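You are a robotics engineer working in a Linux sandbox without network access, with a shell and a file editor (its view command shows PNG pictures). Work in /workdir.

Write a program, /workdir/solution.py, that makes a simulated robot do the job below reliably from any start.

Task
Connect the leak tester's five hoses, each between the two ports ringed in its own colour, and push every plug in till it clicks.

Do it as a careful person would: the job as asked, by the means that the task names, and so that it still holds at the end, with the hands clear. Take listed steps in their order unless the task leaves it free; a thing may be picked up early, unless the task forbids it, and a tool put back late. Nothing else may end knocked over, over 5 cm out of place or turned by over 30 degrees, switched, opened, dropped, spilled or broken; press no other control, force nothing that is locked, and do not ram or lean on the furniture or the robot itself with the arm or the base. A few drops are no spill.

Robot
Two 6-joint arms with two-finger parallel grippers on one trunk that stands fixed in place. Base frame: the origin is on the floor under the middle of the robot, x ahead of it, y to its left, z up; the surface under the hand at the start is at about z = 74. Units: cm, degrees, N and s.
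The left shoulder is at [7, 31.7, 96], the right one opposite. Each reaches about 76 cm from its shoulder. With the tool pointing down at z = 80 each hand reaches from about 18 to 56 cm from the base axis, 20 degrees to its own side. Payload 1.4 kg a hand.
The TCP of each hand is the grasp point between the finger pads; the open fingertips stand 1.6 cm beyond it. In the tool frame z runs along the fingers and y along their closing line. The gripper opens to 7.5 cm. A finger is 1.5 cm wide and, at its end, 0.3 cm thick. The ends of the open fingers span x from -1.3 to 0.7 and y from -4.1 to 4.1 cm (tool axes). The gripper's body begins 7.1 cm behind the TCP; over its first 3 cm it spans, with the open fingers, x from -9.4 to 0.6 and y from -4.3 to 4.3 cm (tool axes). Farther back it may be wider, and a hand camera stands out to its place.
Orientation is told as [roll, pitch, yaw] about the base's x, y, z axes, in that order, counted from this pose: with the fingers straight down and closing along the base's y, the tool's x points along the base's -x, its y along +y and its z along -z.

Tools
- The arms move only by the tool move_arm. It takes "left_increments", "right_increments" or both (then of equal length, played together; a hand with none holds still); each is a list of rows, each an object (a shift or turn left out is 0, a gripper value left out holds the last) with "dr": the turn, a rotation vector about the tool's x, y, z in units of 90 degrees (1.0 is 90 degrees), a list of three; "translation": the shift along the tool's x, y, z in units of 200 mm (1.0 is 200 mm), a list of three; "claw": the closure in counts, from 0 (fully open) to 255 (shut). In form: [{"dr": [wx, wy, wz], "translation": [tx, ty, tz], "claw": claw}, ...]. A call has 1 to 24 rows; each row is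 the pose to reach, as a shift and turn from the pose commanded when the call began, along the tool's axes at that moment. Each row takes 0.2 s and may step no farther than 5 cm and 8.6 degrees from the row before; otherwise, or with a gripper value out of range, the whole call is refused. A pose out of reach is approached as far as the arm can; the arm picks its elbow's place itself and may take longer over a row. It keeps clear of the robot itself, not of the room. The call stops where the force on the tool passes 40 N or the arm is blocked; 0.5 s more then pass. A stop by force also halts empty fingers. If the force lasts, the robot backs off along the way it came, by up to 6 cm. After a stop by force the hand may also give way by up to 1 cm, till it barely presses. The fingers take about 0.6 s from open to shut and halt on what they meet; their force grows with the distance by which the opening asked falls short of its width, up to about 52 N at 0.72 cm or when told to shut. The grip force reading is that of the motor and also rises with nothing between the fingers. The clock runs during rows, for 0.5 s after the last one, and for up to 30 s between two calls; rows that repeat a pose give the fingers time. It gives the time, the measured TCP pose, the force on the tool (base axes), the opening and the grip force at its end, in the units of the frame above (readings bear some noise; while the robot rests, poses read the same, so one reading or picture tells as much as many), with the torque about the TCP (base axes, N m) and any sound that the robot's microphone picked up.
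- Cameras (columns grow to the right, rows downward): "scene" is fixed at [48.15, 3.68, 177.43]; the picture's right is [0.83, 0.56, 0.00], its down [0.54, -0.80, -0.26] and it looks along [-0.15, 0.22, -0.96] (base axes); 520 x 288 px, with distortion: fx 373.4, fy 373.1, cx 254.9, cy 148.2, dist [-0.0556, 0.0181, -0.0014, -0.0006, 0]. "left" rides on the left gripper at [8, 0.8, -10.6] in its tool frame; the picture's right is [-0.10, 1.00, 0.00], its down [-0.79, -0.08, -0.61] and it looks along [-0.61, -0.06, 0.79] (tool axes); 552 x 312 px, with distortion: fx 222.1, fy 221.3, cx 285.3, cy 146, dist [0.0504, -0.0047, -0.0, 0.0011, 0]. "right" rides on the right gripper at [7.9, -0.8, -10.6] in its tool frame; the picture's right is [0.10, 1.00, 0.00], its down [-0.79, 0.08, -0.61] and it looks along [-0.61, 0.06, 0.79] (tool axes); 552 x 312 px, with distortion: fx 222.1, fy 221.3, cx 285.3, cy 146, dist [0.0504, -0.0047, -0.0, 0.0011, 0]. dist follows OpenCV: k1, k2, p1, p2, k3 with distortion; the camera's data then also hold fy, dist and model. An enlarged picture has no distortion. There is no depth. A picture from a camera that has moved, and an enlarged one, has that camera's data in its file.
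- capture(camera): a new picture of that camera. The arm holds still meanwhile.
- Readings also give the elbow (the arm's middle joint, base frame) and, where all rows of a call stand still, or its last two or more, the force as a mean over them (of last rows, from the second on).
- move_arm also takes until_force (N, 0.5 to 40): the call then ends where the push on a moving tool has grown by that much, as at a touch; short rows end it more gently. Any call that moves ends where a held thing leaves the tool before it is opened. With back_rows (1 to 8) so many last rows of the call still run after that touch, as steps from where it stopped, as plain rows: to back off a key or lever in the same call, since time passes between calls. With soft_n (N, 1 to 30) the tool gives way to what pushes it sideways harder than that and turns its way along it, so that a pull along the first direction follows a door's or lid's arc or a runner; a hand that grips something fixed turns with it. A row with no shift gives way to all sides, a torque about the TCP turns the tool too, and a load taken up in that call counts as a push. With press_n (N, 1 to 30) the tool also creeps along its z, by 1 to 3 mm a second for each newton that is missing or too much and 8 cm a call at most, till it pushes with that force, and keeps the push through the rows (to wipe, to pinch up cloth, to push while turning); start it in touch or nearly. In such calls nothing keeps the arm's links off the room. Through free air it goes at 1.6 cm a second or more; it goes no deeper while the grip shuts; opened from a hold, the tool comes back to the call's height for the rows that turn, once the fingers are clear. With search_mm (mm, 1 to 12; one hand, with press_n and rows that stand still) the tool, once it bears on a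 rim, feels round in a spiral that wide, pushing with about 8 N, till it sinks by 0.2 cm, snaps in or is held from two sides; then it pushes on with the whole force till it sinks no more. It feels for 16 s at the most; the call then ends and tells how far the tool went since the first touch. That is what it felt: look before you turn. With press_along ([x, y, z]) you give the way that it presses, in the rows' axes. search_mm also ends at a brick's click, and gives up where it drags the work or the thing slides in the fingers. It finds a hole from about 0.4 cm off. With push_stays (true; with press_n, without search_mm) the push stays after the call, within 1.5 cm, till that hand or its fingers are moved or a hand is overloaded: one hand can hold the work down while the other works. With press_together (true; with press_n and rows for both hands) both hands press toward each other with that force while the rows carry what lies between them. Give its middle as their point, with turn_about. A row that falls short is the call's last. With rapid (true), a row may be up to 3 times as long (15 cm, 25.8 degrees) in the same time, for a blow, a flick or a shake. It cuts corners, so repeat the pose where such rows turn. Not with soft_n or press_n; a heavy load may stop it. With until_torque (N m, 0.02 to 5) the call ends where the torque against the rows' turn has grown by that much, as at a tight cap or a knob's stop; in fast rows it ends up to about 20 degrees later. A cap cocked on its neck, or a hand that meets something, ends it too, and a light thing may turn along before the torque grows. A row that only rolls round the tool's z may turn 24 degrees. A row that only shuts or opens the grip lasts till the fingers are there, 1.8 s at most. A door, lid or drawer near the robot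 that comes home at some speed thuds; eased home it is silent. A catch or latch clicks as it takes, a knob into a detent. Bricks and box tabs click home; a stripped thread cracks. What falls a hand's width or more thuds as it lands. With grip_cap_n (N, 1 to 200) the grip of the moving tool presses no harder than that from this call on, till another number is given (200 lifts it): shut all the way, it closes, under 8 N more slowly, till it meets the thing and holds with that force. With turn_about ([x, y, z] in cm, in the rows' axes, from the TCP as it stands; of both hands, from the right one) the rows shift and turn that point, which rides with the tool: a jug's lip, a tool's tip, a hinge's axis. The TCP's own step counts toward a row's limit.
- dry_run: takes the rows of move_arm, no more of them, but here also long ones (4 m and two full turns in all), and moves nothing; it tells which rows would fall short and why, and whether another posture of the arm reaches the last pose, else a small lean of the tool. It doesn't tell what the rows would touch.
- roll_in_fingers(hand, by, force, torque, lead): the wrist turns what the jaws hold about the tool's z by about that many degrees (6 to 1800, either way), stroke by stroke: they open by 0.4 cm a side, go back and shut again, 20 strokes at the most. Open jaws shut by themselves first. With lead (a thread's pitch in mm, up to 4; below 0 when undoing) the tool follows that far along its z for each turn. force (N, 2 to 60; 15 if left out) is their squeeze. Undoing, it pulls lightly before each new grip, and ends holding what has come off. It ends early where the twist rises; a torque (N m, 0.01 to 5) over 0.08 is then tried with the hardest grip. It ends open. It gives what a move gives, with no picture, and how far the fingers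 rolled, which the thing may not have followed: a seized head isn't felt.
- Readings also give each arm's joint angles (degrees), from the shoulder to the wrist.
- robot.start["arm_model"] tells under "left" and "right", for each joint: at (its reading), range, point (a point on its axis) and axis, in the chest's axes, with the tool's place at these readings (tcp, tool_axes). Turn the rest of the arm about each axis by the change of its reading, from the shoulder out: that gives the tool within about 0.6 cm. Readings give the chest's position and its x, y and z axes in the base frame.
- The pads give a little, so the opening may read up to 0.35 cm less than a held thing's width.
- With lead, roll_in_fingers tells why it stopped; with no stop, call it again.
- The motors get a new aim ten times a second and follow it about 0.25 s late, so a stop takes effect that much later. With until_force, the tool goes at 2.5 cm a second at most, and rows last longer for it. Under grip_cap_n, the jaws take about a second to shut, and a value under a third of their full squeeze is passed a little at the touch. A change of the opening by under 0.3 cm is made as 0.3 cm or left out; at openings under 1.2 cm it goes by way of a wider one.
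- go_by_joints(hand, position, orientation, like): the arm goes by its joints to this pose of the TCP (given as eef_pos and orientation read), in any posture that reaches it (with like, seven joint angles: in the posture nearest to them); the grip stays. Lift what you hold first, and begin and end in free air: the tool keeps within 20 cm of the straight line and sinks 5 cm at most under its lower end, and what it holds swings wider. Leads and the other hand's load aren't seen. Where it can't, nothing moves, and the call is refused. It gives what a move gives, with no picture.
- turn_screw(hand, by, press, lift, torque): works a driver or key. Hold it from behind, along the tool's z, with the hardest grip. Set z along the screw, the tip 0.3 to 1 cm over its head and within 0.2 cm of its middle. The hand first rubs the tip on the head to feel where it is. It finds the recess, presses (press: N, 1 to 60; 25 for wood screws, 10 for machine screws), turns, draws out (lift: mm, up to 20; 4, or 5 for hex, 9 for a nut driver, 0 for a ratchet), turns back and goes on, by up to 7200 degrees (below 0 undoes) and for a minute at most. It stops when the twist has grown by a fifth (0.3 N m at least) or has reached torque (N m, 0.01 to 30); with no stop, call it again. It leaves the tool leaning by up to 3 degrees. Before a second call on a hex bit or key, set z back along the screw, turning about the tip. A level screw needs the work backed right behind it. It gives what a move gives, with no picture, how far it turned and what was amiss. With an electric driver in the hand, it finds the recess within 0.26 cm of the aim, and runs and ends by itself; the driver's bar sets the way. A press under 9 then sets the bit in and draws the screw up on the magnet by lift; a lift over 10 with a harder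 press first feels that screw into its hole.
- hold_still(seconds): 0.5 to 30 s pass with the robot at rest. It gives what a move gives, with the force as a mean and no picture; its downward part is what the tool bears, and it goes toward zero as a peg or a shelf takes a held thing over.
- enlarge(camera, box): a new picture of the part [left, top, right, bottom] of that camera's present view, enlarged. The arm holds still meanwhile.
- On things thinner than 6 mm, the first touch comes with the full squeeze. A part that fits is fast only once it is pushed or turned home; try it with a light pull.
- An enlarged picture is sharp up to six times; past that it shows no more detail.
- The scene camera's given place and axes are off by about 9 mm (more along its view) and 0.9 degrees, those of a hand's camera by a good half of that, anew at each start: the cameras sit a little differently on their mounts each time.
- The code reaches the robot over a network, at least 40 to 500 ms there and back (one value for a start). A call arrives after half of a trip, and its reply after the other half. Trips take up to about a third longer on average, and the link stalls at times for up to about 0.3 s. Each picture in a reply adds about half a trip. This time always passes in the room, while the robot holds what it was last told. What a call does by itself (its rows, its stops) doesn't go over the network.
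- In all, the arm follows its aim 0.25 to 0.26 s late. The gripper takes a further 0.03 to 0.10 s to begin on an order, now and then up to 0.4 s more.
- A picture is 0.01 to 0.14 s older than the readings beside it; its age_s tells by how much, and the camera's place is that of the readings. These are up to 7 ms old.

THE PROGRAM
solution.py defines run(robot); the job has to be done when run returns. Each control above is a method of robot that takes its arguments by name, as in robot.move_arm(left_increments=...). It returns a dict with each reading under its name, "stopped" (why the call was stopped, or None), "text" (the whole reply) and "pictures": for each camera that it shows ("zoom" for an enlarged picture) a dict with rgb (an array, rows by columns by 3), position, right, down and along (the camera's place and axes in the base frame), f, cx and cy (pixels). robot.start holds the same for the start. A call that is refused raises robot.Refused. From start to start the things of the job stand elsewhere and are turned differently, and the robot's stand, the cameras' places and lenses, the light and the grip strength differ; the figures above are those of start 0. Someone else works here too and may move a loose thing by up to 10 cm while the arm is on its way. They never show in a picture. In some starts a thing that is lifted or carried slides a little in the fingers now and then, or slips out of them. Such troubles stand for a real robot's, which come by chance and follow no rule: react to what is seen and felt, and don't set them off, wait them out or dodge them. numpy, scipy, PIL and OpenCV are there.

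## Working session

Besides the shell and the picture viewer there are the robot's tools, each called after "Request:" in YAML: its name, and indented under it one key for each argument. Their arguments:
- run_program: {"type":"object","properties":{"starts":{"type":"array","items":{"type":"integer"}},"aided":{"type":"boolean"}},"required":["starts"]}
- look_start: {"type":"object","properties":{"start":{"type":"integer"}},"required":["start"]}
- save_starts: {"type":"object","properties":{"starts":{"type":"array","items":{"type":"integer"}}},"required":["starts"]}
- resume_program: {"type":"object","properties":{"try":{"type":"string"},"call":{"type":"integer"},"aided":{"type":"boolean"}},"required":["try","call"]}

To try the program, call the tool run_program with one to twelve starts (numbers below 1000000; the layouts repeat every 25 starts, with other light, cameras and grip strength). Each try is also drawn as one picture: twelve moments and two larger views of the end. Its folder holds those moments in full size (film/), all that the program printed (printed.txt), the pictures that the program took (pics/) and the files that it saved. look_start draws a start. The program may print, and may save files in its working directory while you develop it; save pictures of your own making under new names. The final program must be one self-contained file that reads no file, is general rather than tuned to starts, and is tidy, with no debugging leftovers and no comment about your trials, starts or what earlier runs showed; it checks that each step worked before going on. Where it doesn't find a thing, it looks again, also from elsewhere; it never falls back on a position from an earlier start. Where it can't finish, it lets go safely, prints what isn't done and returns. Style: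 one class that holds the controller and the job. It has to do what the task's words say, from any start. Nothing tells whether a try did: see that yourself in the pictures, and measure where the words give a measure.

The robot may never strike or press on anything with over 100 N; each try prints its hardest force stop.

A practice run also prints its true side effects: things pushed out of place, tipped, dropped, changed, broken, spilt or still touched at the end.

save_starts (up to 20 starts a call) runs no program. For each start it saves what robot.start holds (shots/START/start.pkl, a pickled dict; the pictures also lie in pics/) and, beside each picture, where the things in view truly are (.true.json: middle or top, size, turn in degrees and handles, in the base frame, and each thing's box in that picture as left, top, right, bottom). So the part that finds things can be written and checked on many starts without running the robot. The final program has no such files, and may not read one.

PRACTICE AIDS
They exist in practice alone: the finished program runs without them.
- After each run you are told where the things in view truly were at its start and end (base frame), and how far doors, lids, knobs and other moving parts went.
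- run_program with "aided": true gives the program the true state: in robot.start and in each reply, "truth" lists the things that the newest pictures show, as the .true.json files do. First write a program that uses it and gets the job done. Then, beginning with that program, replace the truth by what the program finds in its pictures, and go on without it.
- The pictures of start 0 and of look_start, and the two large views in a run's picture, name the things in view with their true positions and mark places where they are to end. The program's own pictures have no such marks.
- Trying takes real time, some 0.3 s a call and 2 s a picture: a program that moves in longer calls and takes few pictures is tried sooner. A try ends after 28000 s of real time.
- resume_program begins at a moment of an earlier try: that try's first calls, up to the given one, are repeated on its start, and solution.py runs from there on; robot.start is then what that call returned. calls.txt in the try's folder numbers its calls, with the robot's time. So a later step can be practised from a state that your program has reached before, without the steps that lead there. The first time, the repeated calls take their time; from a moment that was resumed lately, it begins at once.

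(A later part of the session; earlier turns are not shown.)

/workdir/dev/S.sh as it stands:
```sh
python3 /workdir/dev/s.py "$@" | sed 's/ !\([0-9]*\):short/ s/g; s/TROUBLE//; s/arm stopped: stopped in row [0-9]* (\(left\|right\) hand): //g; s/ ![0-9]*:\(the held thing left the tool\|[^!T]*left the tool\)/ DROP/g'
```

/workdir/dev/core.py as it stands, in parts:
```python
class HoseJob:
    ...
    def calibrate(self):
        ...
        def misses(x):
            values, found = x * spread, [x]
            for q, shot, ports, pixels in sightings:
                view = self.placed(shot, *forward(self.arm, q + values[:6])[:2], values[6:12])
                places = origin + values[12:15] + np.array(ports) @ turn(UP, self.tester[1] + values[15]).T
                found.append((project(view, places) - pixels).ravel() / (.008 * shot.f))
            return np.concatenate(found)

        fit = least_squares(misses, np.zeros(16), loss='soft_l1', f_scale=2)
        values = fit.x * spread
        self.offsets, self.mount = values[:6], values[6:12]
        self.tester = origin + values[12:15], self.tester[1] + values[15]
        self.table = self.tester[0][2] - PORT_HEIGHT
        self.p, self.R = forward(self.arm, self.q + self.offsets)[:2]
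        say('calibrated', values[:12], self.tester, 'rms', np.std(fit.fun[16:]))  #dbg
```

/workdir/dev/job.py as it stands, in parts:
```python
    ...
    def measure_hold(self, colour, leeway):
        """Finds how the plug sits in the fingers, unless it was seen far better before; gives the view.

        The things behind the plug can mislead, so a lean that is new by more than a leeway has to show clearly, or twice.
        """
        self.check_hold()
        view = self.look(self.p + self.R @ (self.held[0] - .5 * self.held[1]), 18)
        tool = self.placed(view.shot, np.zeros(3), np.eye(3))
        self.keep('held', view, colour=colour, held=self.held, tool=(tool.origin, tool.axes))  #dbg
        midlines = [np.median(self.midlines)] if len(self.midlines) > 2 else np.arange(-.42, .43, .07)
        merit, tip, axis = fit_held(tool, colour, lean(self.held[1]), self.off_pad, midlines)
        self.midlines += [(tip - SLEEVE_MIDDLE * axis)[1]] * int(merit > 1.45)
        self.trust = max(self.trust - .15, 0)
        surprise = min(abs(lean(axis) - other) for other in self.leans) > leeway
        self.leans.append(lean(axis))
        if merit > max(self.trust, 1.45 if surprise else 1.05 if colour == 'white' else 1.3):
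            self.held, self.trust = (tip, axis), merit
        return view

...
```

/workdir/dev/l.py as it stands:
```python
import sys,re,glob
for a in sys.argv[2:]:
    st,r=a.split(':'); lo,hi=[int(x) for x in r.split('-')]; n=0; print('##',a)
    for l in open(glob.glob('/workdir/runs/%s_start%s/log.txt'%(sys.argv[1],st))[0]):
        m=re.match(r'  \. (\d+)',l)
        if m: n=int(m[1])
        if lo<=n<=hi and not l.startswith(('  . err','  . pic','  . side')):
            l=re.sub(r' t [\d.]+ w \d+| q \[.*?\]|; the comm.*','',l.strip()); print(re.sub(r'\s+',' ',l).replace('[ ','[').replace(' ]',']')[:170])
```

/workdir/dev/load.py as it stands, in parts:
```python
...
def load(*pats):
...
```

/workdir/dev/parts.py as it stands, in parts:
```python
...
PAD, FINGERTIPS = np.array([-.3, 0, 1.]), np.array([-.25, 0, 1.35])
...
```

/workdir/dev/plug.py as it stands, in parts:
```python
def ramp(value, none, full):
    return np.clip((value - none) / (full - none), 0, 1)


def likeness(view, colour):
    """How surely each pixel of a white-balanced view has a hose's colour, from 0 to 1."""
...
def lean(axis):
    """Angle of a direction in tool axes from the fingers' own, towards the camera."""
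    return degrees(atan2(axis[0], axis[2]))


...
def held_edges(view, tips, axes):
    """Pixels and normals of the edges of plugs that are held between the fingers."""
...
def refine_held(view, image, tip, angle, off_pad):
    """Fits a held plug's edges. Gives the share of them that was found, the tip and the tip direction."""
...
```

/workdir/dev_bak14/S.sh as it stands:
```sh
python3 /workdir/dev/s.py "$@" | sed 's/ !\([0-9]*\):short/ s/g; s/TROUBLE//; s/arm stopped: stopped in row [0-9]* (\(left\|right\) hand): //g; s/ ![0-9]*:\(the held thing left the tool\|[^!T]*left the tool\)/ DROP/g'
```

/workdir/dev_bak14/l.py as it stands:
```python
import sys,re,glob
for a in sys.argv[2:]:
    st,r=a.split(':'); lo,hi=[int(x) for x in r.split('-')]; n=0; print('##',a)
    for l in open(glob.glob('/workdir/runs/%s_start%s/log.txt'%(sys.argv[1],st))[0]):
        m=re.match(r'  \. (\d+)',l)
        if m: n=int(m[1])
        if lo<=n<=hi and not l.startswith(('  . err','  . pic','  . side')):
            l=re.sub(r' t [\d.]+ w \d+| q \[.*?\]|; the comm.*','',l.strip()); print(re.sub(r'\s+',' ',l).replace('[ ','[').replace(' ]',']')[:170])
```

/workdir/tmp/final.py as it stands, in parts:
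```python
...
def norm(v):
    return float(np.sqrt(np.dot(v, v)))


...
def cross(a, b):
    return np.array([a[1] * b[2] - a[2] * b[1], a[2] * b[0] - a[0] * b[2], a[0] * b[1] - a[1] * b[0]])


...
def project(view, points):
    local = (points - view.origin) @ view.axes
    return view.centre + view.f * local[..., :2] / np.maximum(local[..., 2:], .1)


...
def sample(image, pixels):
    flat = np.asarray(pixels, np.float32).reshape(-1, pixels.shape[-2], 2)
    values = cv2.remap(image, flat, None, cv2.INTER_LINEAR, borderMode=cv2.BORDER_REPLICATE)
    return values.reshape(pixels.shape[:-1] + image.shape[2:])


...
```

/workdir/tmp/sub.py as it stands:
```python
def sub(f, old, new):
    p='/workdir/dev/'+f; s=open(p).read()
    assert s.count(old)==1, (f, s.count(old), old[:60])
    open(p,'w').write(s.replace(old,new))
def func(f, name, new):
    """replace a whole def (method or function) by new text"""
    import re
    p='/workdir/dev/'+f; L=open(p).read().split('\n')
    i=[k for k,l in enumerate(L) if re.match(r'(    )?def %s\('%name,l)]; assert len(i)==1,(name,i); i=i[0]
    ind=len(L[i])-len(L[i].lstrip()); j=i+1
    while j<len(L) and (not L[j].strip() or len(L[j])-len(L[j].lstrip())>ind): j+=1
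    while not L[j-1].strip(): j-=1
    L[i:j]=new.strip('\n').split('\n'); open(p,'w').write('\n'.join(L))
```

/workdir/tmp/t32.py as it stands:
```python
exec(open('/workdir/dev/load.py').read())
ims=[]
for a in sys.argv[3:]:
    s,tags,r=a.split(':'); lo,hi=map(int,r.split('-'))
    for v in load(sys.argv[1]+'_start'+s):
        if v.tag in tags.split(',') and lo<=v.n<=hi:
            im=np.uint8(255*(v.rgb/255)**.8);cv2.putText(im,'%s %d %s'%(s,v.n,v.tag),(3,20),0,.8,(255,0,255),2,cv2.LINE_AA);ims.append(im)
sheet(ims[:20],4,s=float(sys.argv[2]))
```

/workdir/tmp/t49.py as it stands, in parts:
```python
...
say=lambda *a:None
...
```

```bash
cd /workdir; cat > tmp/e1.py <<'E'
exec(open('/workdir/tmp/sub.py').read())
func('plug.py','fit_held','''
def fit_held(view, colour, expected, off_pad, midlines):
    """Merit, tip and tip direction of the plug between the fingers, from a view in tool axes.

    It is expected at about a lean, about so far from the middle of the pads, and at one of some places along their closing line.
    """
    image, sure = 60 * np.log(view.rgb + 12), likeness(view, colour)
    slopes = [cv2.Sobel(cv2.GaussianBlur(image, (0, 0), 1.3), -1, *way) / 8 for way in ((1, 0), (0, 1))]
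    leans = np.arange(np.clip(expected - 35, -20, 55), np.clip(expected + 35, 20, 90), 2.5)
    grid = np.array(list(product(leans, np.arange(1.5, 4.1, .08), off_pad + np.array([-.3, 0, .3]))))
    axes, across = (np.c_[np.sin(angles), 0 * angles, np.cos(angles)] for angles in np.radians([grid[:, 0], grid[:, 0] - 90]))
    facing = np.cross(axes, [0, -1, 0])[:, None] * np.array([[.7], [.7], [.7], [.4], [.4]])

    def scored(midline):
        tips = PAD + grid[:, 1:2] * axes + grid[:, 2:] * across + [0, midline, 0]
        pixels, normals = held_edges(view, tips, axes)
        steps = np.linalg.norm(sample(slopes[0], pixels) * normals[..., :1] + sample(slopes[1], pixels) * normals[..., 1:], axis=2)
        shown = sample(sure, project(view, tips[:, None] - axes[:, None] * np.array([[1.5], [2.5], [3.6], [.3], [4.3]]) + facing))
        return np.sqrt(ramp(steps, 1, 12)).mean(1) + shown @ [.06, .06, .06, -.04, -.04], tips

    scores, tips = max(map(scored, midlines), key=lambda trial: trial[0].max())
    fits = []
    for _ in range(3):
        best = np.argmax(scores)
        share, tip, axis = refine_held(view, image, tips[best], grid[best, 0], off_pad)
        fits.append((share + scores[best], share, tip, axis))
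        scores[(np.abs(grid[:, 0] - grid[best, 0]) < 7) & (np.abs(grid[:, 1] - grid[best, 1]) < .3)] = -1
    merit, share, tip, axis = max(fits, key=lambda fit: fit[0])
    say('held', colour, 'score', round(merit - share, 2), 'share', round(share, 2), 'tip', tip, 'lean', np.array([lean(axis), -degrees(asin(axis[1]))]))  #dbg
    return merit, tip, axis
''')
E
python3 tmp/e1.py
(python3 tmp/t49.py tmp/r49a.pkl 042_start160 042_start170 042_start168 042_start161 042_start157 042_start174 038_start86 > tmp/o49a.txt 2>&1 &) ; python3 tmp/t49.py tmp/r49b.pkl 042_start158 042_start152 042_start150 042_start172 042_start163 042_start159 037_start68 037_start61; sleep 5; cat tmp/o49a.txt
```

```text
042_start158 40 merit 1.13 -> 1.65 wrong 11 -> 0 weak 33 -> 0 mid [0.21 0.23 0.23 0.23 0.22] 0.24 t 0.2
042_start152 33 merit 1.36 -> 1.84 wrong 5 -> 0 weak 15 -> 1 mid [0.17 0.17 0.17 0.17 0.16] 0.17 t 0.3
042_start150 25 merit 1.63 -> 1.81 wrong 2 -> 0 weak 0 -> 0 mid [0.1  0.1  0.11 0.1  0.08] 0.10 t 0.3
042_start172 26 merit 1.57 -> 1.73 wrong 2 -> 1 weak 2 -> 2 mid [0.09 0.1  0.1  0.1  0.1 ] 0.09 t 0.3
042_start163 25 merit 1.77 -> 1.77 wrong 0 -> 0 weak 0 -> 0 mid [-0.   -0.    0.01 -0.03 -0.05] -0.01 t 0.3
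042_start159 27 merit 1.69 -> 1.68 wrong 1 -> 0 weak 2 -> 2 mid [0.03 0.04 0.03 0.01 0.02] 0.03 t 0.3
037_start68 40 merit 1.69 -> 1.76 wrong 8 -> 8 weak 8 -> 8 mid [0.05 0.06 0.05 0.06 0.05] 0.06 t 0.3
037_start61 40 merit 1.61 -> 1.80 wrong 0 -> 0 weak 6 -> 8 mid [-0.09 -0.1  -0.11 -0.11 -0.08] -0.10 t 0.3
042_start160 40 merit 0.94 -> 1.56 wrong 22 -> 0 weak 37 -> 3 mid [-0.29 -0.29 -0.28 -0.28 -0.28] -0.31 t 0.2
042_start170 40 merit 1.31 -> 1.64 wrong 10 -> 1 weak 19 -> 2 mid [-0.14 -0.15 -0.15 -0.16 -0.16] -0.15 t 0.2
042_start168 32 merit 1.40 -> 1.78 wrong 11 -> 1 weak 7 -> 1 mid [-0.17 -0.17 -0.16 -0.15 -0.13] -0.15 t 0.3
042_start161 31 merit 1.64 -> 1.72 wrong 1 -> 1 weak 0 -> 0 mid [-0.07 -0.07 -0.08 -0.09 -0.07] -0.08 t 0.3
042_start157 26 merit 1.74 -> 1.76 wrong 1 -> 1 weak 1 -> 0 mid [-0.04 -0.03 -0.03 -0.06 -0.08] -0.04 t 0.3
042_start174 40 merit 1.68 -> 1.70 wrong 3 -> 4 weak 5 -> 5 mid [-0.03 -0.02 -0.02 -0.03 -0.04] -0.02 t 0.3
038_start86 40 merit 1.38 -> 1.70 wrong 6 -> 2 weak 9 -> 0 mid [-0.17 -0.16 -0.17 -0.16 -0.17] -0.17 t 0.2
```

```bash
cd /workdir; cat > tmp/e1.py <<'E'
exec(open('/workdir/tmp/sub.py').read())
sub('job.py','np.arange(-.42, .43, .07)','np.arange(-.56, .57, .07)')
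sub('core.py','''        fit = least_squares(misses, np.zeros(16), loss='soft_l1', f_scale=2)
''','''        rough = least_squares(misses, np.zeros(16), loss='soft_l1', f_scale=2)
        fit = least_squares(misses, rough.x, loss='cauchy', f_scale=2)
        say('calib change', ((fit.x - rough.x) * spread).round(2), 'outliers', np.nonzero(np.abs(fit.fun[16:]) > 3)[0], fit.fun[16:][np.abs(fit.fun[16:]) > 3].round())  #dbg
''')
E
python3 tmp/e1.py; sh dev/S.sh '042_start170' | cut -c1-260 | head -30; sh dev/S.sh '042_start174' | cut -c1-260 | head -30; cat tmp/t44.py; python3 tmp/t44.py | tail -40
```

```text
#### 042_start170 follow(-2.4,-0.6,5.7) follow(-1.8,0.5,-4.7) wall 0.49 84.9 -3 strays [(68, 'white')] roll [51.26 -3.96 -4.2 ] 69.8 3 strays [(66, 'white')] roll [46.09 23.83 -4.2 ] 70.3 2 strays [(64, 'white')] roll [43.65 23.23 -4.2 ] 67.9 5 strays [(64, 'w
106(0) B[28,2 h-91 d0] φ61 C C φ19 φ-0? ring(0.6,-0.1,-0.2) OK21
146(1) B[32,-11 h0 d30] F0.7 F F φ2 φ4~ x g0.3 OK31 strays []
195(2) G[30,-9 h95 d0] c3 φ70 C C φ-5? φ9 x OK21
242(3) G[31,11 h-12 d36] c4 F0.5 F F φ10 φ13~ x g0.5 x g0.6 φ7? φ8~ OK26 strays []
306(4) Y[32,-8 h91 d1] φ67 C C φ3~ φ3? x x x x x x x φ6 x g-0.7 x x x x x x φ27? x x x x x x x φ-17? x x x x x x x φ-3? x x x x x x x φ27 OK21
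611(5) Y[31,-10 h-26 d28] F0.5 F F φ4 φ3 OK21 strays []
649(6) W[34,-8 h-100 d0] c5 at(-0.0,0.2,0.5) φ67? C C φ-11? φ12? x g-0.3 OK21
702(7) W[33,2 h-6 d19] F F φ0? !728:heard: pop φ35? T728:a has been pulled out
735(7) seats [((1, 2), 0.93)] seats [] seats [] seats [] seats [] W[22,0 h-153 d90] hov0.2(-0.6,-0.0) T755:white has moved
760(6) R[31,5 h-106 d0] c6 at(0.1,0.2,0.5) φ77 C C φ17 φ17 OK21
807(7) R[31,11 h3 d35] c5 F0.8 F0.7 F0.6 F-0.7 F φ13 φ15? x g0.5 OK31 strays []
859(8) W[28,-9 h-56 d18] laid out [ 28.7 -13.72 -1.42]
882(8) W[29,-13 h-77 d2] at(-0.1,0.4,0.5) φ62? C C0.7 C0.6 C0.6 DROP T902:h
907(8) W[32,-4 h5 d-6] laid out [ 28.63 -13.84 -1.37]
940(8) W[30,-15 h-69 d0] c6 rg-0.7 φ64? C C0.8 C0.8 C0.7 C0.6 φ44? φ45? C DROP T982:h
987(8) W[25,3 h-155 d-5] rg-0.6 φ70? C C0.5 DROP T1015:h
1020(8) W[29,-2 h3 d0] laid out [ 28.79 -13.62 -1.23]
1049(8) W[30,-16 h-167 d0] pinch white [ 33.3 -14.15 -4.2 ] 15 aside -0.02 [-0.12 -0.06 -0.33] shift [-3.86 3.18 0. ] pinched 0.46 dragged [0.17 0. 0.34]
1067(8) W[26,-12 h-174 d0] rg-0.6 φ64? C DROP T1103:
1108(8) W[33,10 h-13 d0] laid out [ 28.89 -13.77 -1.25]
1138(8) W[28,-13 h-126 d0] pinch white [30.81 -8.33 -4.2 ] 0 aside -0.13 [-0.17 -0. -0.52] shift [ 5. -0.04 0. ] pinched 0.42 dragged [-0.07 -0.03 -0.09]
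1158(8) W[33,-13 h-129 d-3] rg-0.7 φ76~ C DROP T1190:
1195(8) W[32,6 h-155 d-2] rg-0.6 φ35? C C0.8 C0.7 DROP T1232:h
1237(8) W[36,-12 h40 d6] laid out [ 28.74 -13.64 -1.42]
1269(8) W[29,-13 h-77 d0] pinch white [28.82 -5.49 -4.2 ] 0 aside 0.33 [-0.15 0.12 -0.37] shift [ 5. -0.04 0. ] pinched 0.45 dragged [ 0.05 -0.08 -0.03]
1285(8) W[32,-13 h-75 d14] pinch white [31.48 -9.54 -4.2 ] 0 aside 0.31 [ 0.03 -0.06 -0.49] shift [-5. 0.04 0. ] pinched 0.43 dragged [-0.06 -0.01 -0.02]
1313(8) W[27,-13 h-92 d0] pinch white [26.38 -9.12 -4.2 ] 0 aside 0.35 [-0.3 0.18 -0.43] shift [ 5. -0.04 0. ] pinched 0.46 dragged [0.08 0.05 0.04]
1334(8) W[30,-13 h-83 d0] pinch white [32.34 -0.54 -4.2 ] 0 aside 0.28 [-0.23 0.1 -0.59] shift [-5. 0.04 0. ] pinched 0.45 dragged [0.08 0.13 0.2 ] END 8 2229.9
#### 042_start174 wall 0.59 73.2 0 under 0 band 44.0 {'red': 93, 'green': 81, 'blue': 68} pinch red [24.52 20.04 -4.2 ] 0 aside 0.09 [0.21 0.15 0.34] shift [6.2 0. 0. ] pinched 0.48 dragged [-0.11 -0.1 -0.12] band 44.0 {'green': 81} pinch green [ 24.81 -19.07 
98(0) G[25,-12 h80 d0] φ62 C C φ18 φ19 OK21
136(1) G[30,13 h0 d40] c4 F F F φ20 approach 30 -30 3 1.7 φ20 x OK21 strays []
201(2) W[31,-1 h-86 d0] φ64~ C C φ17 φ16 OK21
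239(3) W[33,4 h-5 d15] hov1.0(0.3,-0.1) F F φ-19? approach 30 -25 3 2.0 φ-18? F1.3 F1.1 F1.0 F0.8 F φ-15~ F0.5 F F φ4 !296:heard: pop φ12? T296:a has been pulled out
303(3) seats [((1, 2), 0.82)] seats [] seats [] seats [] W[30,8 h128 d9] φ81? C C φ28 approach 30 0 6 0.5 φ27 X31(-0.9,-0.5,-1.5) g0.4 x g-0.6 approach 30 0 6 0.5 φ27 OK31
385(3) W[20,17 h11 d19] T412:white is out of reach
417(3) T437:white was lost from sight
442(3) W[21,-10 h-44 d3] hov1.1(-0.1,-0.3) c5 T470:white was missed
474(3) anew white (1, 2) unplug 8 [ 0.07 -0.08 0.34] {'snap'} !483:heard: pop unplug 14 [1.53 0.46 2.15] {'pop'} φ12 x OK21
507(3) W[21,2 h64 d-26] hov0.7(0.3,0.6) T517:white was missed
521(3) W[22,-9 h78 d19] T526:white is out of reach
531(3) W[21,-9 h-17 d10] T545:white is out of reach
550(3) anew white (1, 2) unplug 8 [-0.02 0.07 0.35] {'snap'} !559:heard: pop unplug 14 [1.45 0.47 2.06] {'pop'} laid out [29.12 20.2 -0.62]
564(2) Y[36,-4 h81 d1] φ63 C C φ15 φ14 OK21
603(3) Y[32,-13 h-8 d25] F F φ6 approach 30 0 3 0.7 φ7 x OK21 strays []
650(4) R[28,4 h-82 d0] φ63 C C φ18 φ18 OK21
687(5) R[30,13 h10 d38] c4 F F0.4 F φ4 φ4 x OK21 strays []
728(6) W[23,-4 h-131 d7] φ76? C2.1 C2.0 C2.0 C1.9 C1.8 C1.6 DROP T756:he
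761(6) B[30,-0 h-71 d0] φ72 C C φ7 φ8 OK21
799(7) B[33,-11 h10 d22] F F φ10 approach 30 0 6 2.4 φ12 x g0.7 x x g-0.6 approach 30 0 6 2.4 φ9 x g0.3 x g-0.5 approach 30 15 6 2.4 φ9 x x g-0.5 approach 30 -5 3 1.0 φ10 OK21 strays []
954(8) W[26,-2 h-45 d12] laid out [29.03 13.83 -1.06]
975(8) W[30,14 h139 d4] c4 φ65 C C0.5 C0.4 C φ19 φ19~ x g-0.5 x OK21
1031(9) W[21,1 h77 d-16] hov0.8(-1.2,-0.0) T1037:white has moved
1042(9) W[22,-11 h-55 d50] hov1.0(-0.1,0.6) c10 T1075:white was missed
1079(9) W[22,-13 h-84 d7] T1084:white is out of reach
1089(9) anew white (1, 2) unplug 8 [0.11 0.04 0.36] {'snap'} !1100:heard: pop unplug 14 [1.55 0.38 2.16] {'pop'} φ10~ x g0.5 x OK21
1131(9) W[21,5 h82 d28] hov0.6(-0.3,-1.1) T1137:white has moved
1142(9) T1167:white was lost from sight
1172(9) W[22,-2 h54 d55] T1191:white is out of reach
import glob,re,collections,numpy as np
rows=[]
for p in sorted(glob.glob('/workdir/runs/03[2-9]_start*/log.txt')+glob.glob('/workdir/runs/04*_start*/log.txt')):
    L=[l for l in open(p) if not l.startswith(('  . err','  . pic','  . side'))]
    col=None; meas=None; ang=None
    for i,l in enumerate(L):
        if l.startswith('measured'): col=l.split()[1]; meas=re.sub(r'\s+',' ',l.strip())
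        if l.startswith('picked'): ang=int(l.split()[-1]); first=True
        if l.startswith('pivot -1') and not L[i+2].startswith('pivot') :
            pass
        if l.startswith('pivot -1'):
            nxt=[m for m in L[i+1:i+5]]
            if any(m.startswith('pivot') for m in nxt[:3]): continue
            m=[m for m in nxt if m.startswith('  . ') and 'pad' in m]
            if len(m)<2: continue
            g=re.search(r'\. (\d+).*pad \[(.*?)\] lag \[(.*?)\] F \[(.*?)\]',m[1])
            lag=np.array(g[3].split(),float); F=np.array(g[4].split(','),float)
            arm='R' if 'right joints' in m[1] or 'right hand' in m[1] else 'L'
            pop=any('heard: pop' in x for x in L[i:i+16])
            rows.append((arm,col,p.split('/')[-2],g[1],lag,F,pop,meas,ang))
c=collections.Counter((r[0],r[1]) for r in rows); print(sorted(c.items()))
for r in rows:
    if r[6] or r[4][2]<-1.45 : print(*r)
print()
for r in rows:
    if r[:2]==('R','white'): print(*r)
[(('L', 'blue'), 80), (('L', 'green'), 62), (('L', 'red'), 61), (('L', 'white'), 89), (('L', 'yellow'), 54), (('R', 'blue'), 29), (('R', 'green'), 45), (('R', 'red'), 23), (('R', 'white'), 21), (('R', 'yellow'), 21)]
L yellow 037_start63 319 [-2.1  0.7 -1.5] [-2.5  0.8 -4.8] False measured yellow [ 30.14 -10.82 -3.25] [ 0.87 0.25 -0.42] -50
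L red 037_start64 454 [-2.3  2.7 -3.1] [ -4.2   5.6 -10.2] True measured red [32.63 6.18 -3.34] [ 0.92 -0.09 -0.38] -31
R white 037_start68 256 [-0.8 -0.1 -1.5] [-1.3 -0.1 -2.5] False measured white [31.8 7.59 -3.22] [ 0.82 0.4 -0.41] -28
R white 037_start68 266 [-1.  -0.  -1.7] [ 0.   0.9 -2.5] True measured white [31.8 7.59 -3.22] [ 0.82 0.4 -0.41] -28
R white 040_start136 256 [-1.3 -0.3 -1.7] [-1.2  0.5 -4.9] True measured white [32.34 2.83 -2.82] [ 0.8 -0.09 -0.59] -32
R white 040_start145 457 [-1.4 -0.3 -1.7] [-1.5 -0.9 -5.1] True measured white [32.08 0.61 -3.07] [ 0.86 -0.19 -0.48] -51
R white 042_start158 714 [-1.4 -0.9 -1.7] [-0.9 -1.1 -3.4] False measured white [31.98 1.77 -3.37] [ 0.93 0.14 -0.35] -50
R white 042_start158 728 [-1.5 -0.4 -1.8] [-1.4  0.2 -4. ] True measured white [31.98 1.77 -3.37] [ 0.93 0.14 -0.35] -50
R white 042_start170 723 [-1.1 -0.5 -1.2] [ 0.  -0.2 -4.2] True measured white [32.74 2.21 -3.38] [ 0.94 -0.1 -0.33] -50
L white 042_start174 285 [-1.  -0.2 -1. ] [ 0.  -0.4 -3.1] True measured white [32.61 3.71 -3.53] [ 0.96 -0.09 -0.27] -54
L white 042_start174 293 [-1.2 -0.1 -1. ] [-0.2 -0.5 -3.6] True measured white [32.61 3.71 -3.53] [ 0.96 -0.09 -0.27] -54

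R white 032_start18 487 [-0.2 -0.  -1.1] [ 0.8  0.7 -0.9] False measured white [30.23 3.12 -2.76] [ 0.66 -0.41 -0.62] -20
R white 034_start33 391 [-0.2 -0.1 -0.9] [-0.4 -0.4 -0.9] False measured white [30.33 0.2 -2.82] [ 0.8 -0.1 -0.59] -27
R white 034_start33 455 [-0.3  0.  -0.9] [ 0.4 -0.3 -0.9] False measured white [26.57 -1.55 -2.95] [ 0.56 0.64 -0.53] -48
R white 037_start61 1010 [-0.2 -0.  -1. ] [ 0.2  0.5 -0.4] False measured white [32.06 4.37 -3.05] [ 0.87 0.11 -0.48] -34
R white 037_start68 256 [-0.8 -0.1 -1.5] [-1.3 -0.1 -2.5] False measured white [31.8 7.59 -3.22] [ 0.82 0.4 -0.41] -28
R white 037_start68 266 [-1.  -0.  -1.7] [ 0.   0.9 -2.5] True measured white [31.8 7.59 -3.22] [ 0.82 0.4 -0.41] -28
R white 037_start68 1015 [-0.3  0.2 -0.9] [ 1.4 -0.1 -1.9] False measured white [31.09 -8.58 -3.84] [-0.96 0.27 0.04] 64
R white 037_start68 1026 [-0.3  0.1 -1. ] [-1.  -0.4 -1.6] False measured white [31.09 -8.58 -3.84] [-0.96 0.27 0.04] 64
R white 038_start83 616 [-0.3  0.1 -0.8] [-0.2 -0.8  0.3] False measured white [31.75 -2.38 -3.12] [ 0.9 0.02 -0.44] -43
R white 038_start86 868 [-0.3 -0.  -0.8] [ 0.4 -0.3 -0.4] False measured white [27.42 9.12 -3.9 ] [-0.61 -0.79 -0.02] 64
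R white 038_start86 932 [-0.3  0.  -0.9] [-0.2  0.5 -1.7] False measured white [32.29 2.88 -2.9 ] [ 0.8 -0.27 -0.53] -37
R white 038_start93 286 [-0.3  0.2 -0.8] [-1.  -0.5 -0.4] False measured white [31.64 1.15 -2.79] [ 0.79 -0.25 -0.55] -30
R white 040_start136 256 [-1.3 -0.3 -1.7] [-1.2  0.5 -4.9] True measured white [32.34 2.83 -2.82] [ 0.8 -0.09 -0.59] -32
R white 040_start145 457 [-1.4 -0.3 -1.7] [-1.5 -0.9 -5.1] True measured white [32.08 0.61 -3.07] [ 0.86 -0.19 -0.48] -51
R white 040_start145 640 [-0.2  0.3 -0.8] [ 0.7 -0.4 -2. ] False measured white [22.99 4.88 -2.86] [ 0.37 -0.73 -0.58] -50
R white 041_start136 351 [-0.2 -0.2 -0.9] [ 0.3  0.6 -1.6] False measured white [25.2 5.22 -3.91] [-0.82 0.57 0.02] 81
R white 042_start158 714 [-1.4 -0.9 -1.7] [-0.9 -1.1 -3.4] False measured white [31.98 1.77 -3.37] [ 0.93 0.14 -0.35] -50
R white 042_start158 728 [-1.5 -0.4 -1.8] [-1.4  0.2 -4. ] True measured white [31.98 1.77 -3.37] [ 0.93 0.14 -0.35] -50
R white 042_start161 372 [-1.5 -0.7 -1.3] [ 0.5 -0.9 -4.2] False measured white [31.13 4.38 -2.91] [ 0.82 -0.15 -0.55] -41
R white 042_start168 247 [-0.3 -0.  -0.9] [-0.7 -1.  -0.9] False measured white [29.47 1.09 -2.46] [ 0.65 0.04 -0.76] -18
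R white 042_start170 723 [-1.1 -0.5 -1.2] [ 0.  -0.2 -4.2] True measured white [32.74 2.21 -3.38] [ 0.94 -0.1 -0.33] -50
```

```bash
cd /workdir; cat tmp/t43.py; cat dev/dbg.py; python3 tmp/t43.py 040 .55 4 145:430-462 136:235-260; python3 dev/l.py 042 170:702-730 | cut -c1-200
```

```text
import cv2,glob,numpy as np,sys,re
def sheet(ims,cols):
    h,w=ims[0].shape[:2]; ims=[cv2.resize(i,(w,h)) for i in ims]
    while len(ims)%cols: ims.append(np.zeros_like(ims[0]))
    return np.vstack([np.hstack(ims[i:i+cols]) for i in range(0,len(ims),cols)])
ims=[]
run,sc,cols=sys.argv[1],float(sys.argv[2]),int(sys.argv[3])
for a in sys.argv[4:]:
    st,r=a.split(':'); lo,hi=map(int,r.split('-'))
    d=f'/workdir/runs/{run}_start{st}'
    files=sorted(glob.glob(d+'/pics/*zoom.png'),key=lambda f:int(f.split('/')[-1].split('_')[0]))
    ev=[l.split() for l in open(d+'/log.txt') if re.match(r'  \. (pic|side)',l)]
    for e,f in zip(ev,files[len(files)-len(ev):]):
        if e[1]=='side' and lo<=int(e[2])<=hi:
            im=cv2.imread(f); im=cv2.resize(im,None,fx=sc,fy=sc,interpolation=cv2.INTER_AREA); cv2.putText(im,f'{st} {e[2]}',(3,20),0,.6,(255,0,255),2); ims.append(im)
print(len(ims),len(ev),len(files))
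cv2.imwrite('/workdir/tmp/a.png',sheet(ims,cols))


import pickle, traceback, os, time
T0e = os.times().elapsed
np.set_printoptions(precision=2, suppress=True, linewidth=200)
LOG = open('log.txt', 'w')
SIDE = False
def say(*a): print(*a, file=LOG, flush=True)
class Counted:
    def __init__(s, robot, n=0): s.robot, s.n, s.start, s.Refused = robot, n, robot.start, robot.Refused
    def __getattr__(s, name):
        f = getattr(s.robot, name)
        def call(**k):
            s.n += 1
            return f(**k)
        return call
def _trace(self, tag):
    r = self.reply; heard = [l for l in r['text'].split('\n') if not l.startswith(('left_', 'right_', 'chest', 'clock', 'truth', 'stopped', 'stops so'))]
    pad = self.p + self.R @ PAD
    say('  .', self.robot.n, 't', r['clock'], 'w', round(os.times().elapsed - T0e), 'pad', self.tester_local(pad) if self.tester else pad, 'lag', (self.read_pose(r)[0] - self.command[0]).round(1), 'F', r[self.side + '_ft_force'], 'op', self.opening, 'q', self.q.round(0), r['stopped'] or '', *heard)
def _seen(self, r):
    self.truth = r.get('truth', [])
    say('  . pic', self.robot.n)
def _keep(self, tag, view, **more):
    d = dict(tag=tag, rgb=np.uint8(np.clip(view.rgb, 0, 255)), f=view.f, centre=view.centre, origin=view.origin, axes=view.axes, p=self.p, R=self.R, opening=self.opening,
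             tester=self.tester, table=self.table, seated=set(self.seated), truth=getattr(self, 'truth', []), n=self.robot.n, **more)
    pickle.dump(d, open('data.pkl', 'ab'))
def _side(self, P, w=45):
    if not SIDE: return
    c = self.scene; u, v = (lambda l: np.array([c['cx'], c['cy']]) + c['f'] * l[:2] / l[2])(np.array([c['right'], c['down'], c['along']]) @ (P - c['position']))
    u, v = np.clip(u, w, 520 - w), np.clip(v, w * .56, 288 - w * .56)
    self.robot.enlarge(camera='scene', box=[int(u - w), int(v - w * .56), int(u + w), int(v + w * .56)]); say('  . side', self.robot.n)
def _mark(self):
    say('== mark', self.robot.n, sorted(self.seated))
    pickle.dump({k: v for k, v in self.__dict__.items() if k != 'robot'}, open('state_%d.pkl' % self.robot.n, 'wb'))
HoseJob.trace, HoseJob.seen, HoseJob.keep, HoseJob.side_view, HoseJob.mark = _trace, _seen, _keep, _side, _mark
def begin(robot, resume=None):
    j = HoseJob(Counted(robot))
    if resume:
        j.__dict__.update(pickle.load(open('/workdir/runs/%s/state_%d.pkl' % resume, 'rb'))); j.robot.n = resume[1]
    else:
        j.scene = {k: np.array(v) for k, v in robot.start['pictures']['scene'].items() if k in ('cx', 'cy', 'f', 'right', 'down', 'along', 'position')}
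    return j
12 318 318
## 170:702-730
. 703 pad [26.34 9.92 11.4] lag [0. 0.1 0.4] F [-0.8, -0.4, 0.6] op 2.66 right joints allow a turn about the tool's z of: [20.0, -50.0]
. 705 pad [26.57 -9.71 17.88] lag [0.2 -0. -0.5] F [1.0, -0.6, -0.7] op 2.66 right joints allow a turn about the tool's z of: [210.0, -30.0]
. 706 pad [26.34 -9.93 11.4] lag [-0.1 0. 0.4] F [-1.9, 1.0, -0.6] op 2.66 right joints allow a turn about the tool's z of: [210.0, -20.0]
measured white [32.74 2.21 -3.38] [0.94 -0.1 -0.33]
. 708 pad [31.98 2.52 1.36] lag [0.4 0.1 0.7] F [-1.8, 0.7, 1.4] op 2.66 right joints allow a turn about the tool's z of: [100.0, -130.0]
. 709 pad [31.34 2.13 -0.25] lag [0.3 0.2 0.5] F [-0.5, -0.6, 0.1] op 2.66 right joints allow a turn about the tool's z of: [100.0, -130.0]
hover 1.35 [-0.15 -0.15 0.] cost 1.1213194226220997 lift 0
. 711 pad [32.31 1.97 -2.41] lag [-0. 0.2 0.3] F [-1.5, -0.1, 0.6] op 2.66 right joints allow a turn about the tool's z of: [110.0, -130.0]
. 712 pad [32.07 1.94 -2.77] lag [-0.3 0. -0.9] F [0.9, -0.4, -0.7] op 2.66 right joints allow a turn about the tool's z of: [110.0, -130.0]
. 713 pad [32.43 2.17 -2.12] lag [-0.3 -0.1 -1.] F [-0.2, 1.1, -0.9] op 2.66 right joints allow a turn about the tool's z of: [110.0, -130.0]
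. 714 pad [33.03 2.02 -3.3] lag [-0.1 0.2 0.3] F [-2.3, -0.6, 0.4] op 2.66 right joints allow a turn about the tool's z of: [110.0, -130.0]
grasp at [-0.15 0. -0.09] dz 0.1348022661769619 shift [-0.02 -0.16 -0.]
. 715 pad [33.19 2.02 -3.2] lag [0.1 0.2 0.4] F [-1.3, 0.1, -0.1] op 1.23 right joints allow a turn about the tool's z of: [110.0, -130.0]
. 716 pad [33.19 2.03 -3.2] lag [0.1 0.2 0.4] F [-2.1, -0.3, -0.3] op 1.23 right joints allow a turn about the tool's z of: [110.0, -130.0]
picked 1.23 [-2.26 0. 2.46] -50
. 717 pad [33.24 1.9 4.06] lag [-0.2 0. -1.1] F [1.6, 0.2, -0.8] op 1.23 right joints allow a turn about the tool's z of: [110.0, -130.0]
. 718 pad [14.94 -9.71 -0.39] lag [0.3 0.1 0.4] F [0.7, -0.5, 0.9] op 1.23 right joints allow a turn about the tool's z of: [50.0, -190.0]
. 719 pad [14.8 -9.65 -0.61] lag [0.2 0.2 0.2] F [0.8, -1.1, -1.2] op 1.3 right joints allow a turn about the tool's z of: [50.0, -190.0]
. 720 pad [15.27 -12.59 0.21] lag [0.2 1. 0.5] F [-0.9, 2.6, 0.5] op 1.32 right joints allow a turn about the tool's z of: [50.0, -190.0]
pivot -1 38 12 1.4 short -0.02 dz 0.09
. 721 pad [14.95 -12.32 -0.05] lag [-0.1 0.9 -0.6] F [0.4, 1.1, -0.4] op 1.33 right joints allow a turn about the tool's z of: [30.0, -210.0]
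pivot -1 38 -25 1.4 short 0.24 dz -0.17
. 722 pad [14.96 -12.34 -0.04] lag [-0.1 0.8 -0.6] F [0.6, 1.0, -1.8] op 1.24 right joints allow a turn about the tool's z of: [30.0, -210.0]
. 723 pad [14.08 -12. 7.09] lag [-1.1 -0.5 -1.2] F [0.0, -0.2, -4.2] op 1.24 right joints allow a turn about the tool's z of: [30.0, -210.0]
. drift [-0.11 -0.04 0.07] [-0.15 -0.29 -0.01]
held white score 0.57 share 0.48 tip [0.48 -0.12 3.84] lean [0.49 0.07]
. 728 pad [0.1 -14.12 6.87] lag [0.2 -0.1 0.3] F [-0.6, -0.4, 0.4] op 1.24 right joints allow a turn about the tool's z of: [90.0, -160.0] heard: pop
held white score 0.69 share 0.42 tip [2.17 0.04 4.27] lean [34.83 -1.44]
ring [0.58 -0.44 0.03] h 125
TROUBLE a plug has been pulled out
```

View /workdir/tmp/a.png

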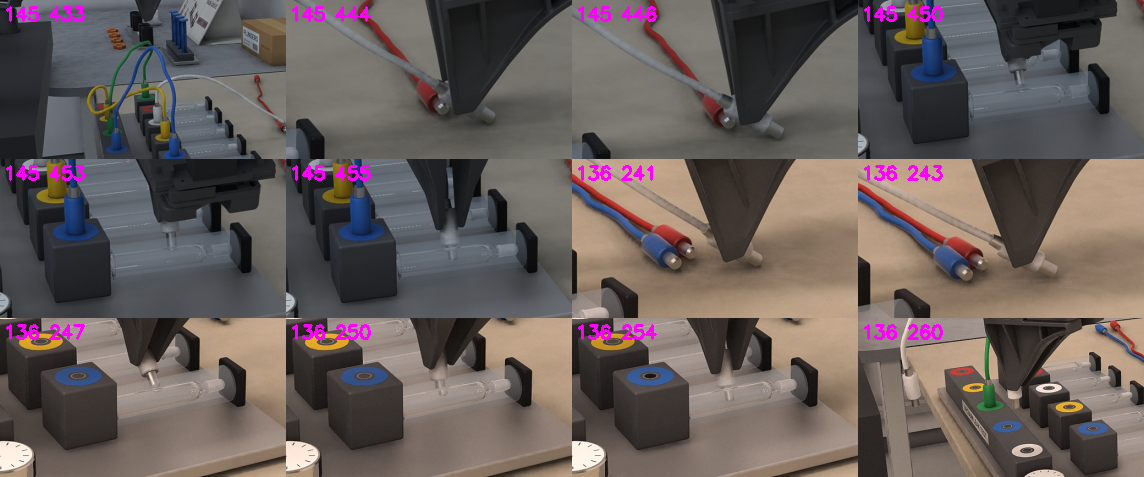

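```bash
cd /workdir; cat > tmp/t50.py <<'E'
import glob,re,collections,numpy as np,pickle,sys
from types import SimpleNamespace
rows=[]
for d in sorted(sum([glob.glob('/workdir/runs/'+p+'_start*') for p in sys.argv[1:]],[])):
    st=sorted(glob.glob(d+'/state_*.pkl'))
    if not st: continue
    S=pickle.load(open(st[-1],'rb')); ports=S['ports']; arm=S['side'][0].upper()
    L=[l for l in open(d+'/log.txt') if not l.startswith(('  . err','  . pic','  . side'))]
    col=None; first=False
    for i,l in enumerate(L):
        if l.startswith('measured'): col=l.split()[1]; meas=re.sub(r'\s+',' ',l.strip())
        if l.startswith('picked'): ang=int(l.split()[-1]); first=True
        if l.startswith('pivot -1') and first and ang<0:
            nxt=[m for m in L[i+1:i+5]]
            if any(m.startswith('pivot') for m in nxt[:3]): continue
            m=[m for m in nxt if m.startswith('  . ') and 'pad' in m]
            if len(m)<2: continue
            first=False
            g=re.search(r'\. (\d+).*pad \[(.*?)\] lag \[(.*?)\] F \[(.*?)\]',m[1])
            lag=np.array(g[3].split(),float); F=np.array(g[4].split(','),float)
            j=next((k for k in range(i,len(L)) if L[k].startswith(('== mark','TROUBLE'))),len(L)-1)
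            pop=any('heard: pop' in x for x in L[i:j])
            dy=7*(ports[1,col][1]-ports[0,col][1]); 
            rows.append((arm,dy,col,d.split('/')[-1],g[1],lag,F,pop,meas,ang,ports[1,col][1]))
T=collections.defaultdict(list)
for r in rows: T[r[0],r[1]].append(r)
for k in sorted(T):
    R=T[k]; print(k,len(R),'pops',sum(r[7] for r in R),'sig',sum(r[5][0]<-.75 for r in R),dict(collections.Counter((r[2][0],r[10]) for r in R)))
for r in rows:
    if r[7] or r[5][0]<-.75: print(*r)
E
python3 tmp/t50.py '03[4-9]' '04*'
```

```text
('L', -14) 42 pops 1 sig 1 {('y', 1): 42}
('L', -7) 91 pops 1 sig 1 {('b', 0): 51, ('r', 3): 40}
('L', 14) 92 pops 1 sig 0 {('g', 4): 45, ('w', 2): 47}
('R', -14) 16 pops 0 sig 0 {('y', 1): 16}
('R', -7) 32 pops 0 sig 0 {('b', 0): 16, ('r', 3): 16}
('R', 14) 40 pops 5 sig 6 {('g', 4): 26, ('w', 2): 14}
L -14 yellow 034_start46 630 [-0.2 -0.2 -0.5] [-1.  -0.6 -1.4] True measured yellow [30.92 -0.99 -2.87] [ 0.8 0.2 -0.57] -51 1
L -14 yellow 037_start63 319 [-2.1  0.7 -1.5] [-2.5  0.8 -4.8] False measured yellow [ 30.14 -10.82 -3.25] [ 0.87 0.25 -0.42] -50 1
L -7 red 037_start64 454 [-2.3  2.7 -3.1] [ -4.2   5.6 -10.2] True measured red [32.63 6.18 -3.34] [ 0.92 -0.09 -0.38] -31 3
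R 14 white 037_start68 256 [-0.8 -0.1 -1.5] [-1.3 -0.1 -2.5] True measured white [31.8 7.59 -3.22] [ 0.82 0.4 -0.41] -28 2
R 14 white 040_start136 256 [-1.3 -0.3 -1.7] [-1.2  0.5 -4.9] True measured white [32.34 2.83 -2.82] [ 0.8 -0.09 -0.59] -32 2
R 14 white 040_start145 457 [-1.4 -0.3 -1.7] [-1.5 -0.9 -5.1] True measured white [32.08 0.61 -3.07] [ 0.86 -0.19 -0.48] -51 2
R 14 white 042_start158 714 [-1.4 -0.9 -1.7] [-0.9 -1.1 -3.4] True measured white [31.98 1.77 -3.37] [ 0.93 0.14 -0.35] -50 2
R 14 white 042_start161 372 [-1.5 -0.7 -1.3] [ 0.5 -0.9 -4.2] False measured white [31.13 4.38 -2.91] [ 0.82 -0.15 -0.55] -41 2
R 14 white 042_start170 723 [-1.1 -0.5 -1.2] [ 0.  -0.2 -4.2] True measured white [32.74 2.21 -3.38] [ 0.94 -0.1 -0.33] -50 2
L 14 white 042_start174 259 [-0.2 -0.2 -0.5] [-0.4  0.8 -0.9] True measured white [32.61 3.71 -3.53] [ 0.96 -0.09 -0.27] -54 2
```

```bash
cd /workdir; cat >> tmp/t50.py <<'E'
print()
for key in (('R',14),('L',-14),('R',-14),('L',14)):
  O=[]
  for r in T[key]:
    a=re.findall(r'\[(.*?)\]',r[8]); p=np.array(a[0].split(),float); ax=np.array(a[1].split(),float); s=np.sign(r[1])
    O.append((round((p[1]-7*(r[10]-2))*s,1),r[2][0],round(p[0]),round(s*np.degrees(np.arctan2(ax[1],ax[0]))),r[9],'HOOK' if r[5][0]<-.75 else ''))
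  print(key,' | '.join('%s %s x%s h%s a%s %s'%o for o in sorted(O)[-26:]))
E
python3 tmp/t50.py '03[4-9]' '04*' | tail -4
```

```text
('R', 14) -1.6 w x27 h49 a-48  | -0.9 g x30 h-7 a-29  | -0.5 g x29 h57 a-51  | -0.5 g x33 h-8 a-49  | -0.2 g x30 h2 a-34  | 0.2 g x32 h-17 a-35  | 0.2 w x30 h-7 a-27  | 0.4 g x26 h72 a-54  | 0.4 g x29 h-3 a-30  | 0.4 g x29 h61 a-34  | 0.6 w x32 h-12 a-51 HOOK | 0.7 g x30 h-41 a-54  | 0.8 g x30 h-5 a-31  | 1.0 g x30 h53 a-49  | 1.1 w x29 h4 a-18  | 1.2 w x32 h-18 a-30  | 1.8 w x32 h9 a-50 HOOK | 2.2 w x33 h-6 a-50 HOOK | 2.3 g x33 h15 a-30  | 2.8 w x32 h-6 a-32 HOOK | 2.9 w x32 h-19 a-37  | 4.4 w x31 h-10 a-41 HOOK | 4.4 w x32 h7 a-34  | 4.9 w x23 h-63 a-50  | 7.6 w x32 h26 a-28 HOOK | 16.9 g x15 h149 a-68 
('L', -14) 1.5 y x32 h-5 a-50  | 1.6 y x29 h-7 a-41  | 1.6 y x32 h-4 a-49  | 1.7 y x28 h-9 a-45  | 1.7 y x31 h-4 a-49  | 1.8 y x32 h3 a-51  | 2.1 y x29 h-11 a-37  | 2.1 y x32 h-4 a-51  | 2.3 y x31 h-15 a-43  | 2.5 y x29 h0 a-27  | 2.6 y x30 h-4 a-37  | 2.7 y x32 h5 a-50  | 2.8 y x32 h-1 a-51  | 3.3 y x32 h12 a-53  | 3.5 y x32 h6 a-50  | 3.8 y x30 h-16 a-50 HOOK | 4.4 y x32 h6 a-51  | 4.8 y x31 h-1 a-44  | 5.0 y x31 h10 a-50  | 5.1 y x32 h10 a-51  | 5.8 y x32 h9 a-53  | 6.1 y x31 h7 a-50  | 6.1 y x32 h9 a-50  | 7.9 y x31 h21 a-54  | 10.5 y x28 h-6 a-47  | 10.9 y x29 h17 a-49 
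('R', -14) -4.5 y x33 h-6 a-47  | -2.7 y x32 h1 a-27  | -1.5 y x30 h-40 a-53  | -0.8 y x30 h8 a-42  | 0.5 y x33 h-11 a-38  | 2.5 y x31 h27 a-52  | 2.6 y x33 h6 a-44  | 2.9 y x32 h6 a-50  | 3.4 y x33 h5 a-45  | 3.7 y x33 h9 a-41  | 4.6 y x32 h1 a-24  | 4.8 y x31 h3 a-37  | 5.0 y x32 h3 a-40  | 5.6 y x31 h13 a-26  | 6.4 y x31 h9 a-35  | 7.1 y x31 h14 a-36 
('L', 14) 1.8 g x29 h-2 a-38  | 1.8 g x29 h7 a-43  | 2.0 w x32 h-9 a-52  | 2.3 g x29 h-46 a-48  | 2.3 w x33 h-5 a-51  | 2.8 w x29 h-5 a-28  | 2.9 g x31 h-14 a-49  | 2.9 w x32 h-5 a-54  | 2.9 w x33 h1 a-53  | 3.3 w x30 h31 a-48  | 3.3 w x32 h-2 a-50  | 3.4 w x32 h4 a-51  | 3.6 w x32 h-6 a-49  | 3.7 w x32 h12 a-51  | 3.7 w x33 h-5 a-54  | 3.8 w x29 h-14 a-31  | 3.8 w x32 h5 a-51  | 4.0 w x31 h21 a-49  | 4.3 g x32 h22 a-28  | 4.3 w x32 h-13 a-58  | 4.3 w x32 h3 a-50  | 4.5 w x32 h6 a-51  | 4.6 w x32 h24 a-53  | 5.1 w x32 h14 a-49  | 5.2 w x32 h27 a-51  | 6.0 w x32 h12 a-36 
```

```bash
cd /workdir; cat > tmp/t51.py <<'E'
import pickle,numpy as np
R=pickle.load(open('/workdir/tmp/r49a.pkl','rb'))+pickle.load(open('/workdir/tmp/r49b.pkl','rb'))
for r in R:
    if abs(r[6]-r[7])>9 or r[5]<1.35: print(r[0],r[1],r[2],'old %.2f %.0f new %.2f %.0f true %.0f'%r[3:8])
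A=np.array([r[5:8] for r in R]); w=np.array([r[2]=='white' for r in R]); ok=abs(A[:,1]-A[:,2])<=9
print('white right',np.percentile(A[w&ok,0],[2,10,25,50]).round(2),'others',np.percentile(A[~w&ok,0],[2,10,25,50]).round(2))
E
python3 tmp/t51.py; python3 tmp/t32.py 042 .6 174:held:255-300
```

```text
042_start160 264 blue old 0.93 10 new 1.16 -8 true -14
042_start160 272 blue old 0.77 -18 new 0.50 -13 true -13
042_start160 281 blue old 0.82 -4 new 1.28 -13 true -13
042_start170 495 yellow old 1.24 -17 new 1.32 12 true 24
042_start170 670 white old 1.17 67 new 1.30 73 true 76
042_start170 729 white old 1.11 35 new 1.28 2 true -1
042_start170 1226 white old 0.89 35 new 1.33 73 true 73
042_start168 279 yellow old 0.84 36 new 0.92 54 true 131
042_start161 331 white old 1.32 -6 new 1.37 -6 true 6
042_start157 358 white old 1.28 12 new 1.31 12 true 2
042_start174 217 white old 1.31 64 new 1.31 64 true 63
042_start174 260 white old 0.98 -19 new 1.03 -18 true -44
042_start174 275 white old 1.11 -18 new 1.05 -17 true -44
042_start174 286 white old 1.35 -15 new 1.35 -15 true -16
042_start174 297 white old 1.26 12 new 1.28 12 true 1
042_start174 332 white old 1.30 81 new 1.20 81 true 73
042_start174 744 white old 0.73 76 new 0.79 86 true 70
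038_start86 302 yellow old 1.41 -2 new 1.53 2 true -8
038_start86 624 blue old 1.15 17 new 1.33 25 true 90
038_start86 1095 blue old 1.28 -8 new 1.35 -1 true -8
038_start86 1098 blue old 1.29 -5 new 1.32 -6 true -7
038_start86 1101 blue old 1.35 -2 new 1.34 -4 true -8
042_start158 243 green old 1.04 -18 new 1.31 0 true nan
042_start152 348 white old 1.24 -19 new 1.17 8 true 2
042_start172 116 white old 1.12 68 new 1.20 69 true 70
042_start172 164 white old 1.14 6 new 1.25 0 true -5
042_start172 346 red old 1.31 -20 new 1.40 -11 true 13
042_start159 287 white old 1.20 68 new 1.23 68 true 69
042_start159 331 white old 1.35 6 new 1.19 11 true 2
042_start159 394 yellow old 1.42 22 new 1.35 22 true 25
037_start68 699 blue old 1.09 8 new 1.19 7 true 107
037_start68 702 blue old 1.13 7 new 1.15 25 true 111
037_start68 704 blue old 1.18 6 new 1.21 7 true 109
037_start68 706 blue old 1.15 6 new 1.16 28 true 109
037_start68 714 blue old 1.16 28 new 1.20 26 true 108
037_start68 717 blue old 1.20 3 new 1.25 6 true 109
037_start68 725 blue old 1.17 26 new 1.24 22 true 110
037_start68 728 blue old 1.22 5 new 1.25 4 true 108
037_start61 172 green old 1.04 52 new 1.08 26 true nan
037_start61 174 green old 1.14 56 new 1.11 54 true nan
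037_start61 177 green old 1.14 57 new 1.17 43 true nan
037_start61 180 green old 1.44 75 new 1.11 52 true nan
037_start61 192 green old 1.33 23 new 1.29 62 true nan
037_start61 207 green old 1.13 59 new 1.15 12 true nan
037_start61 209 green old 1.06 59 new 1.14 12 true nan
037_start61 212 green old 1.28 26 new 1.24 34 true nan
white right [1.19 1.31 1.43 1.54] others [1.37 1.54 1.65 1.79]
```

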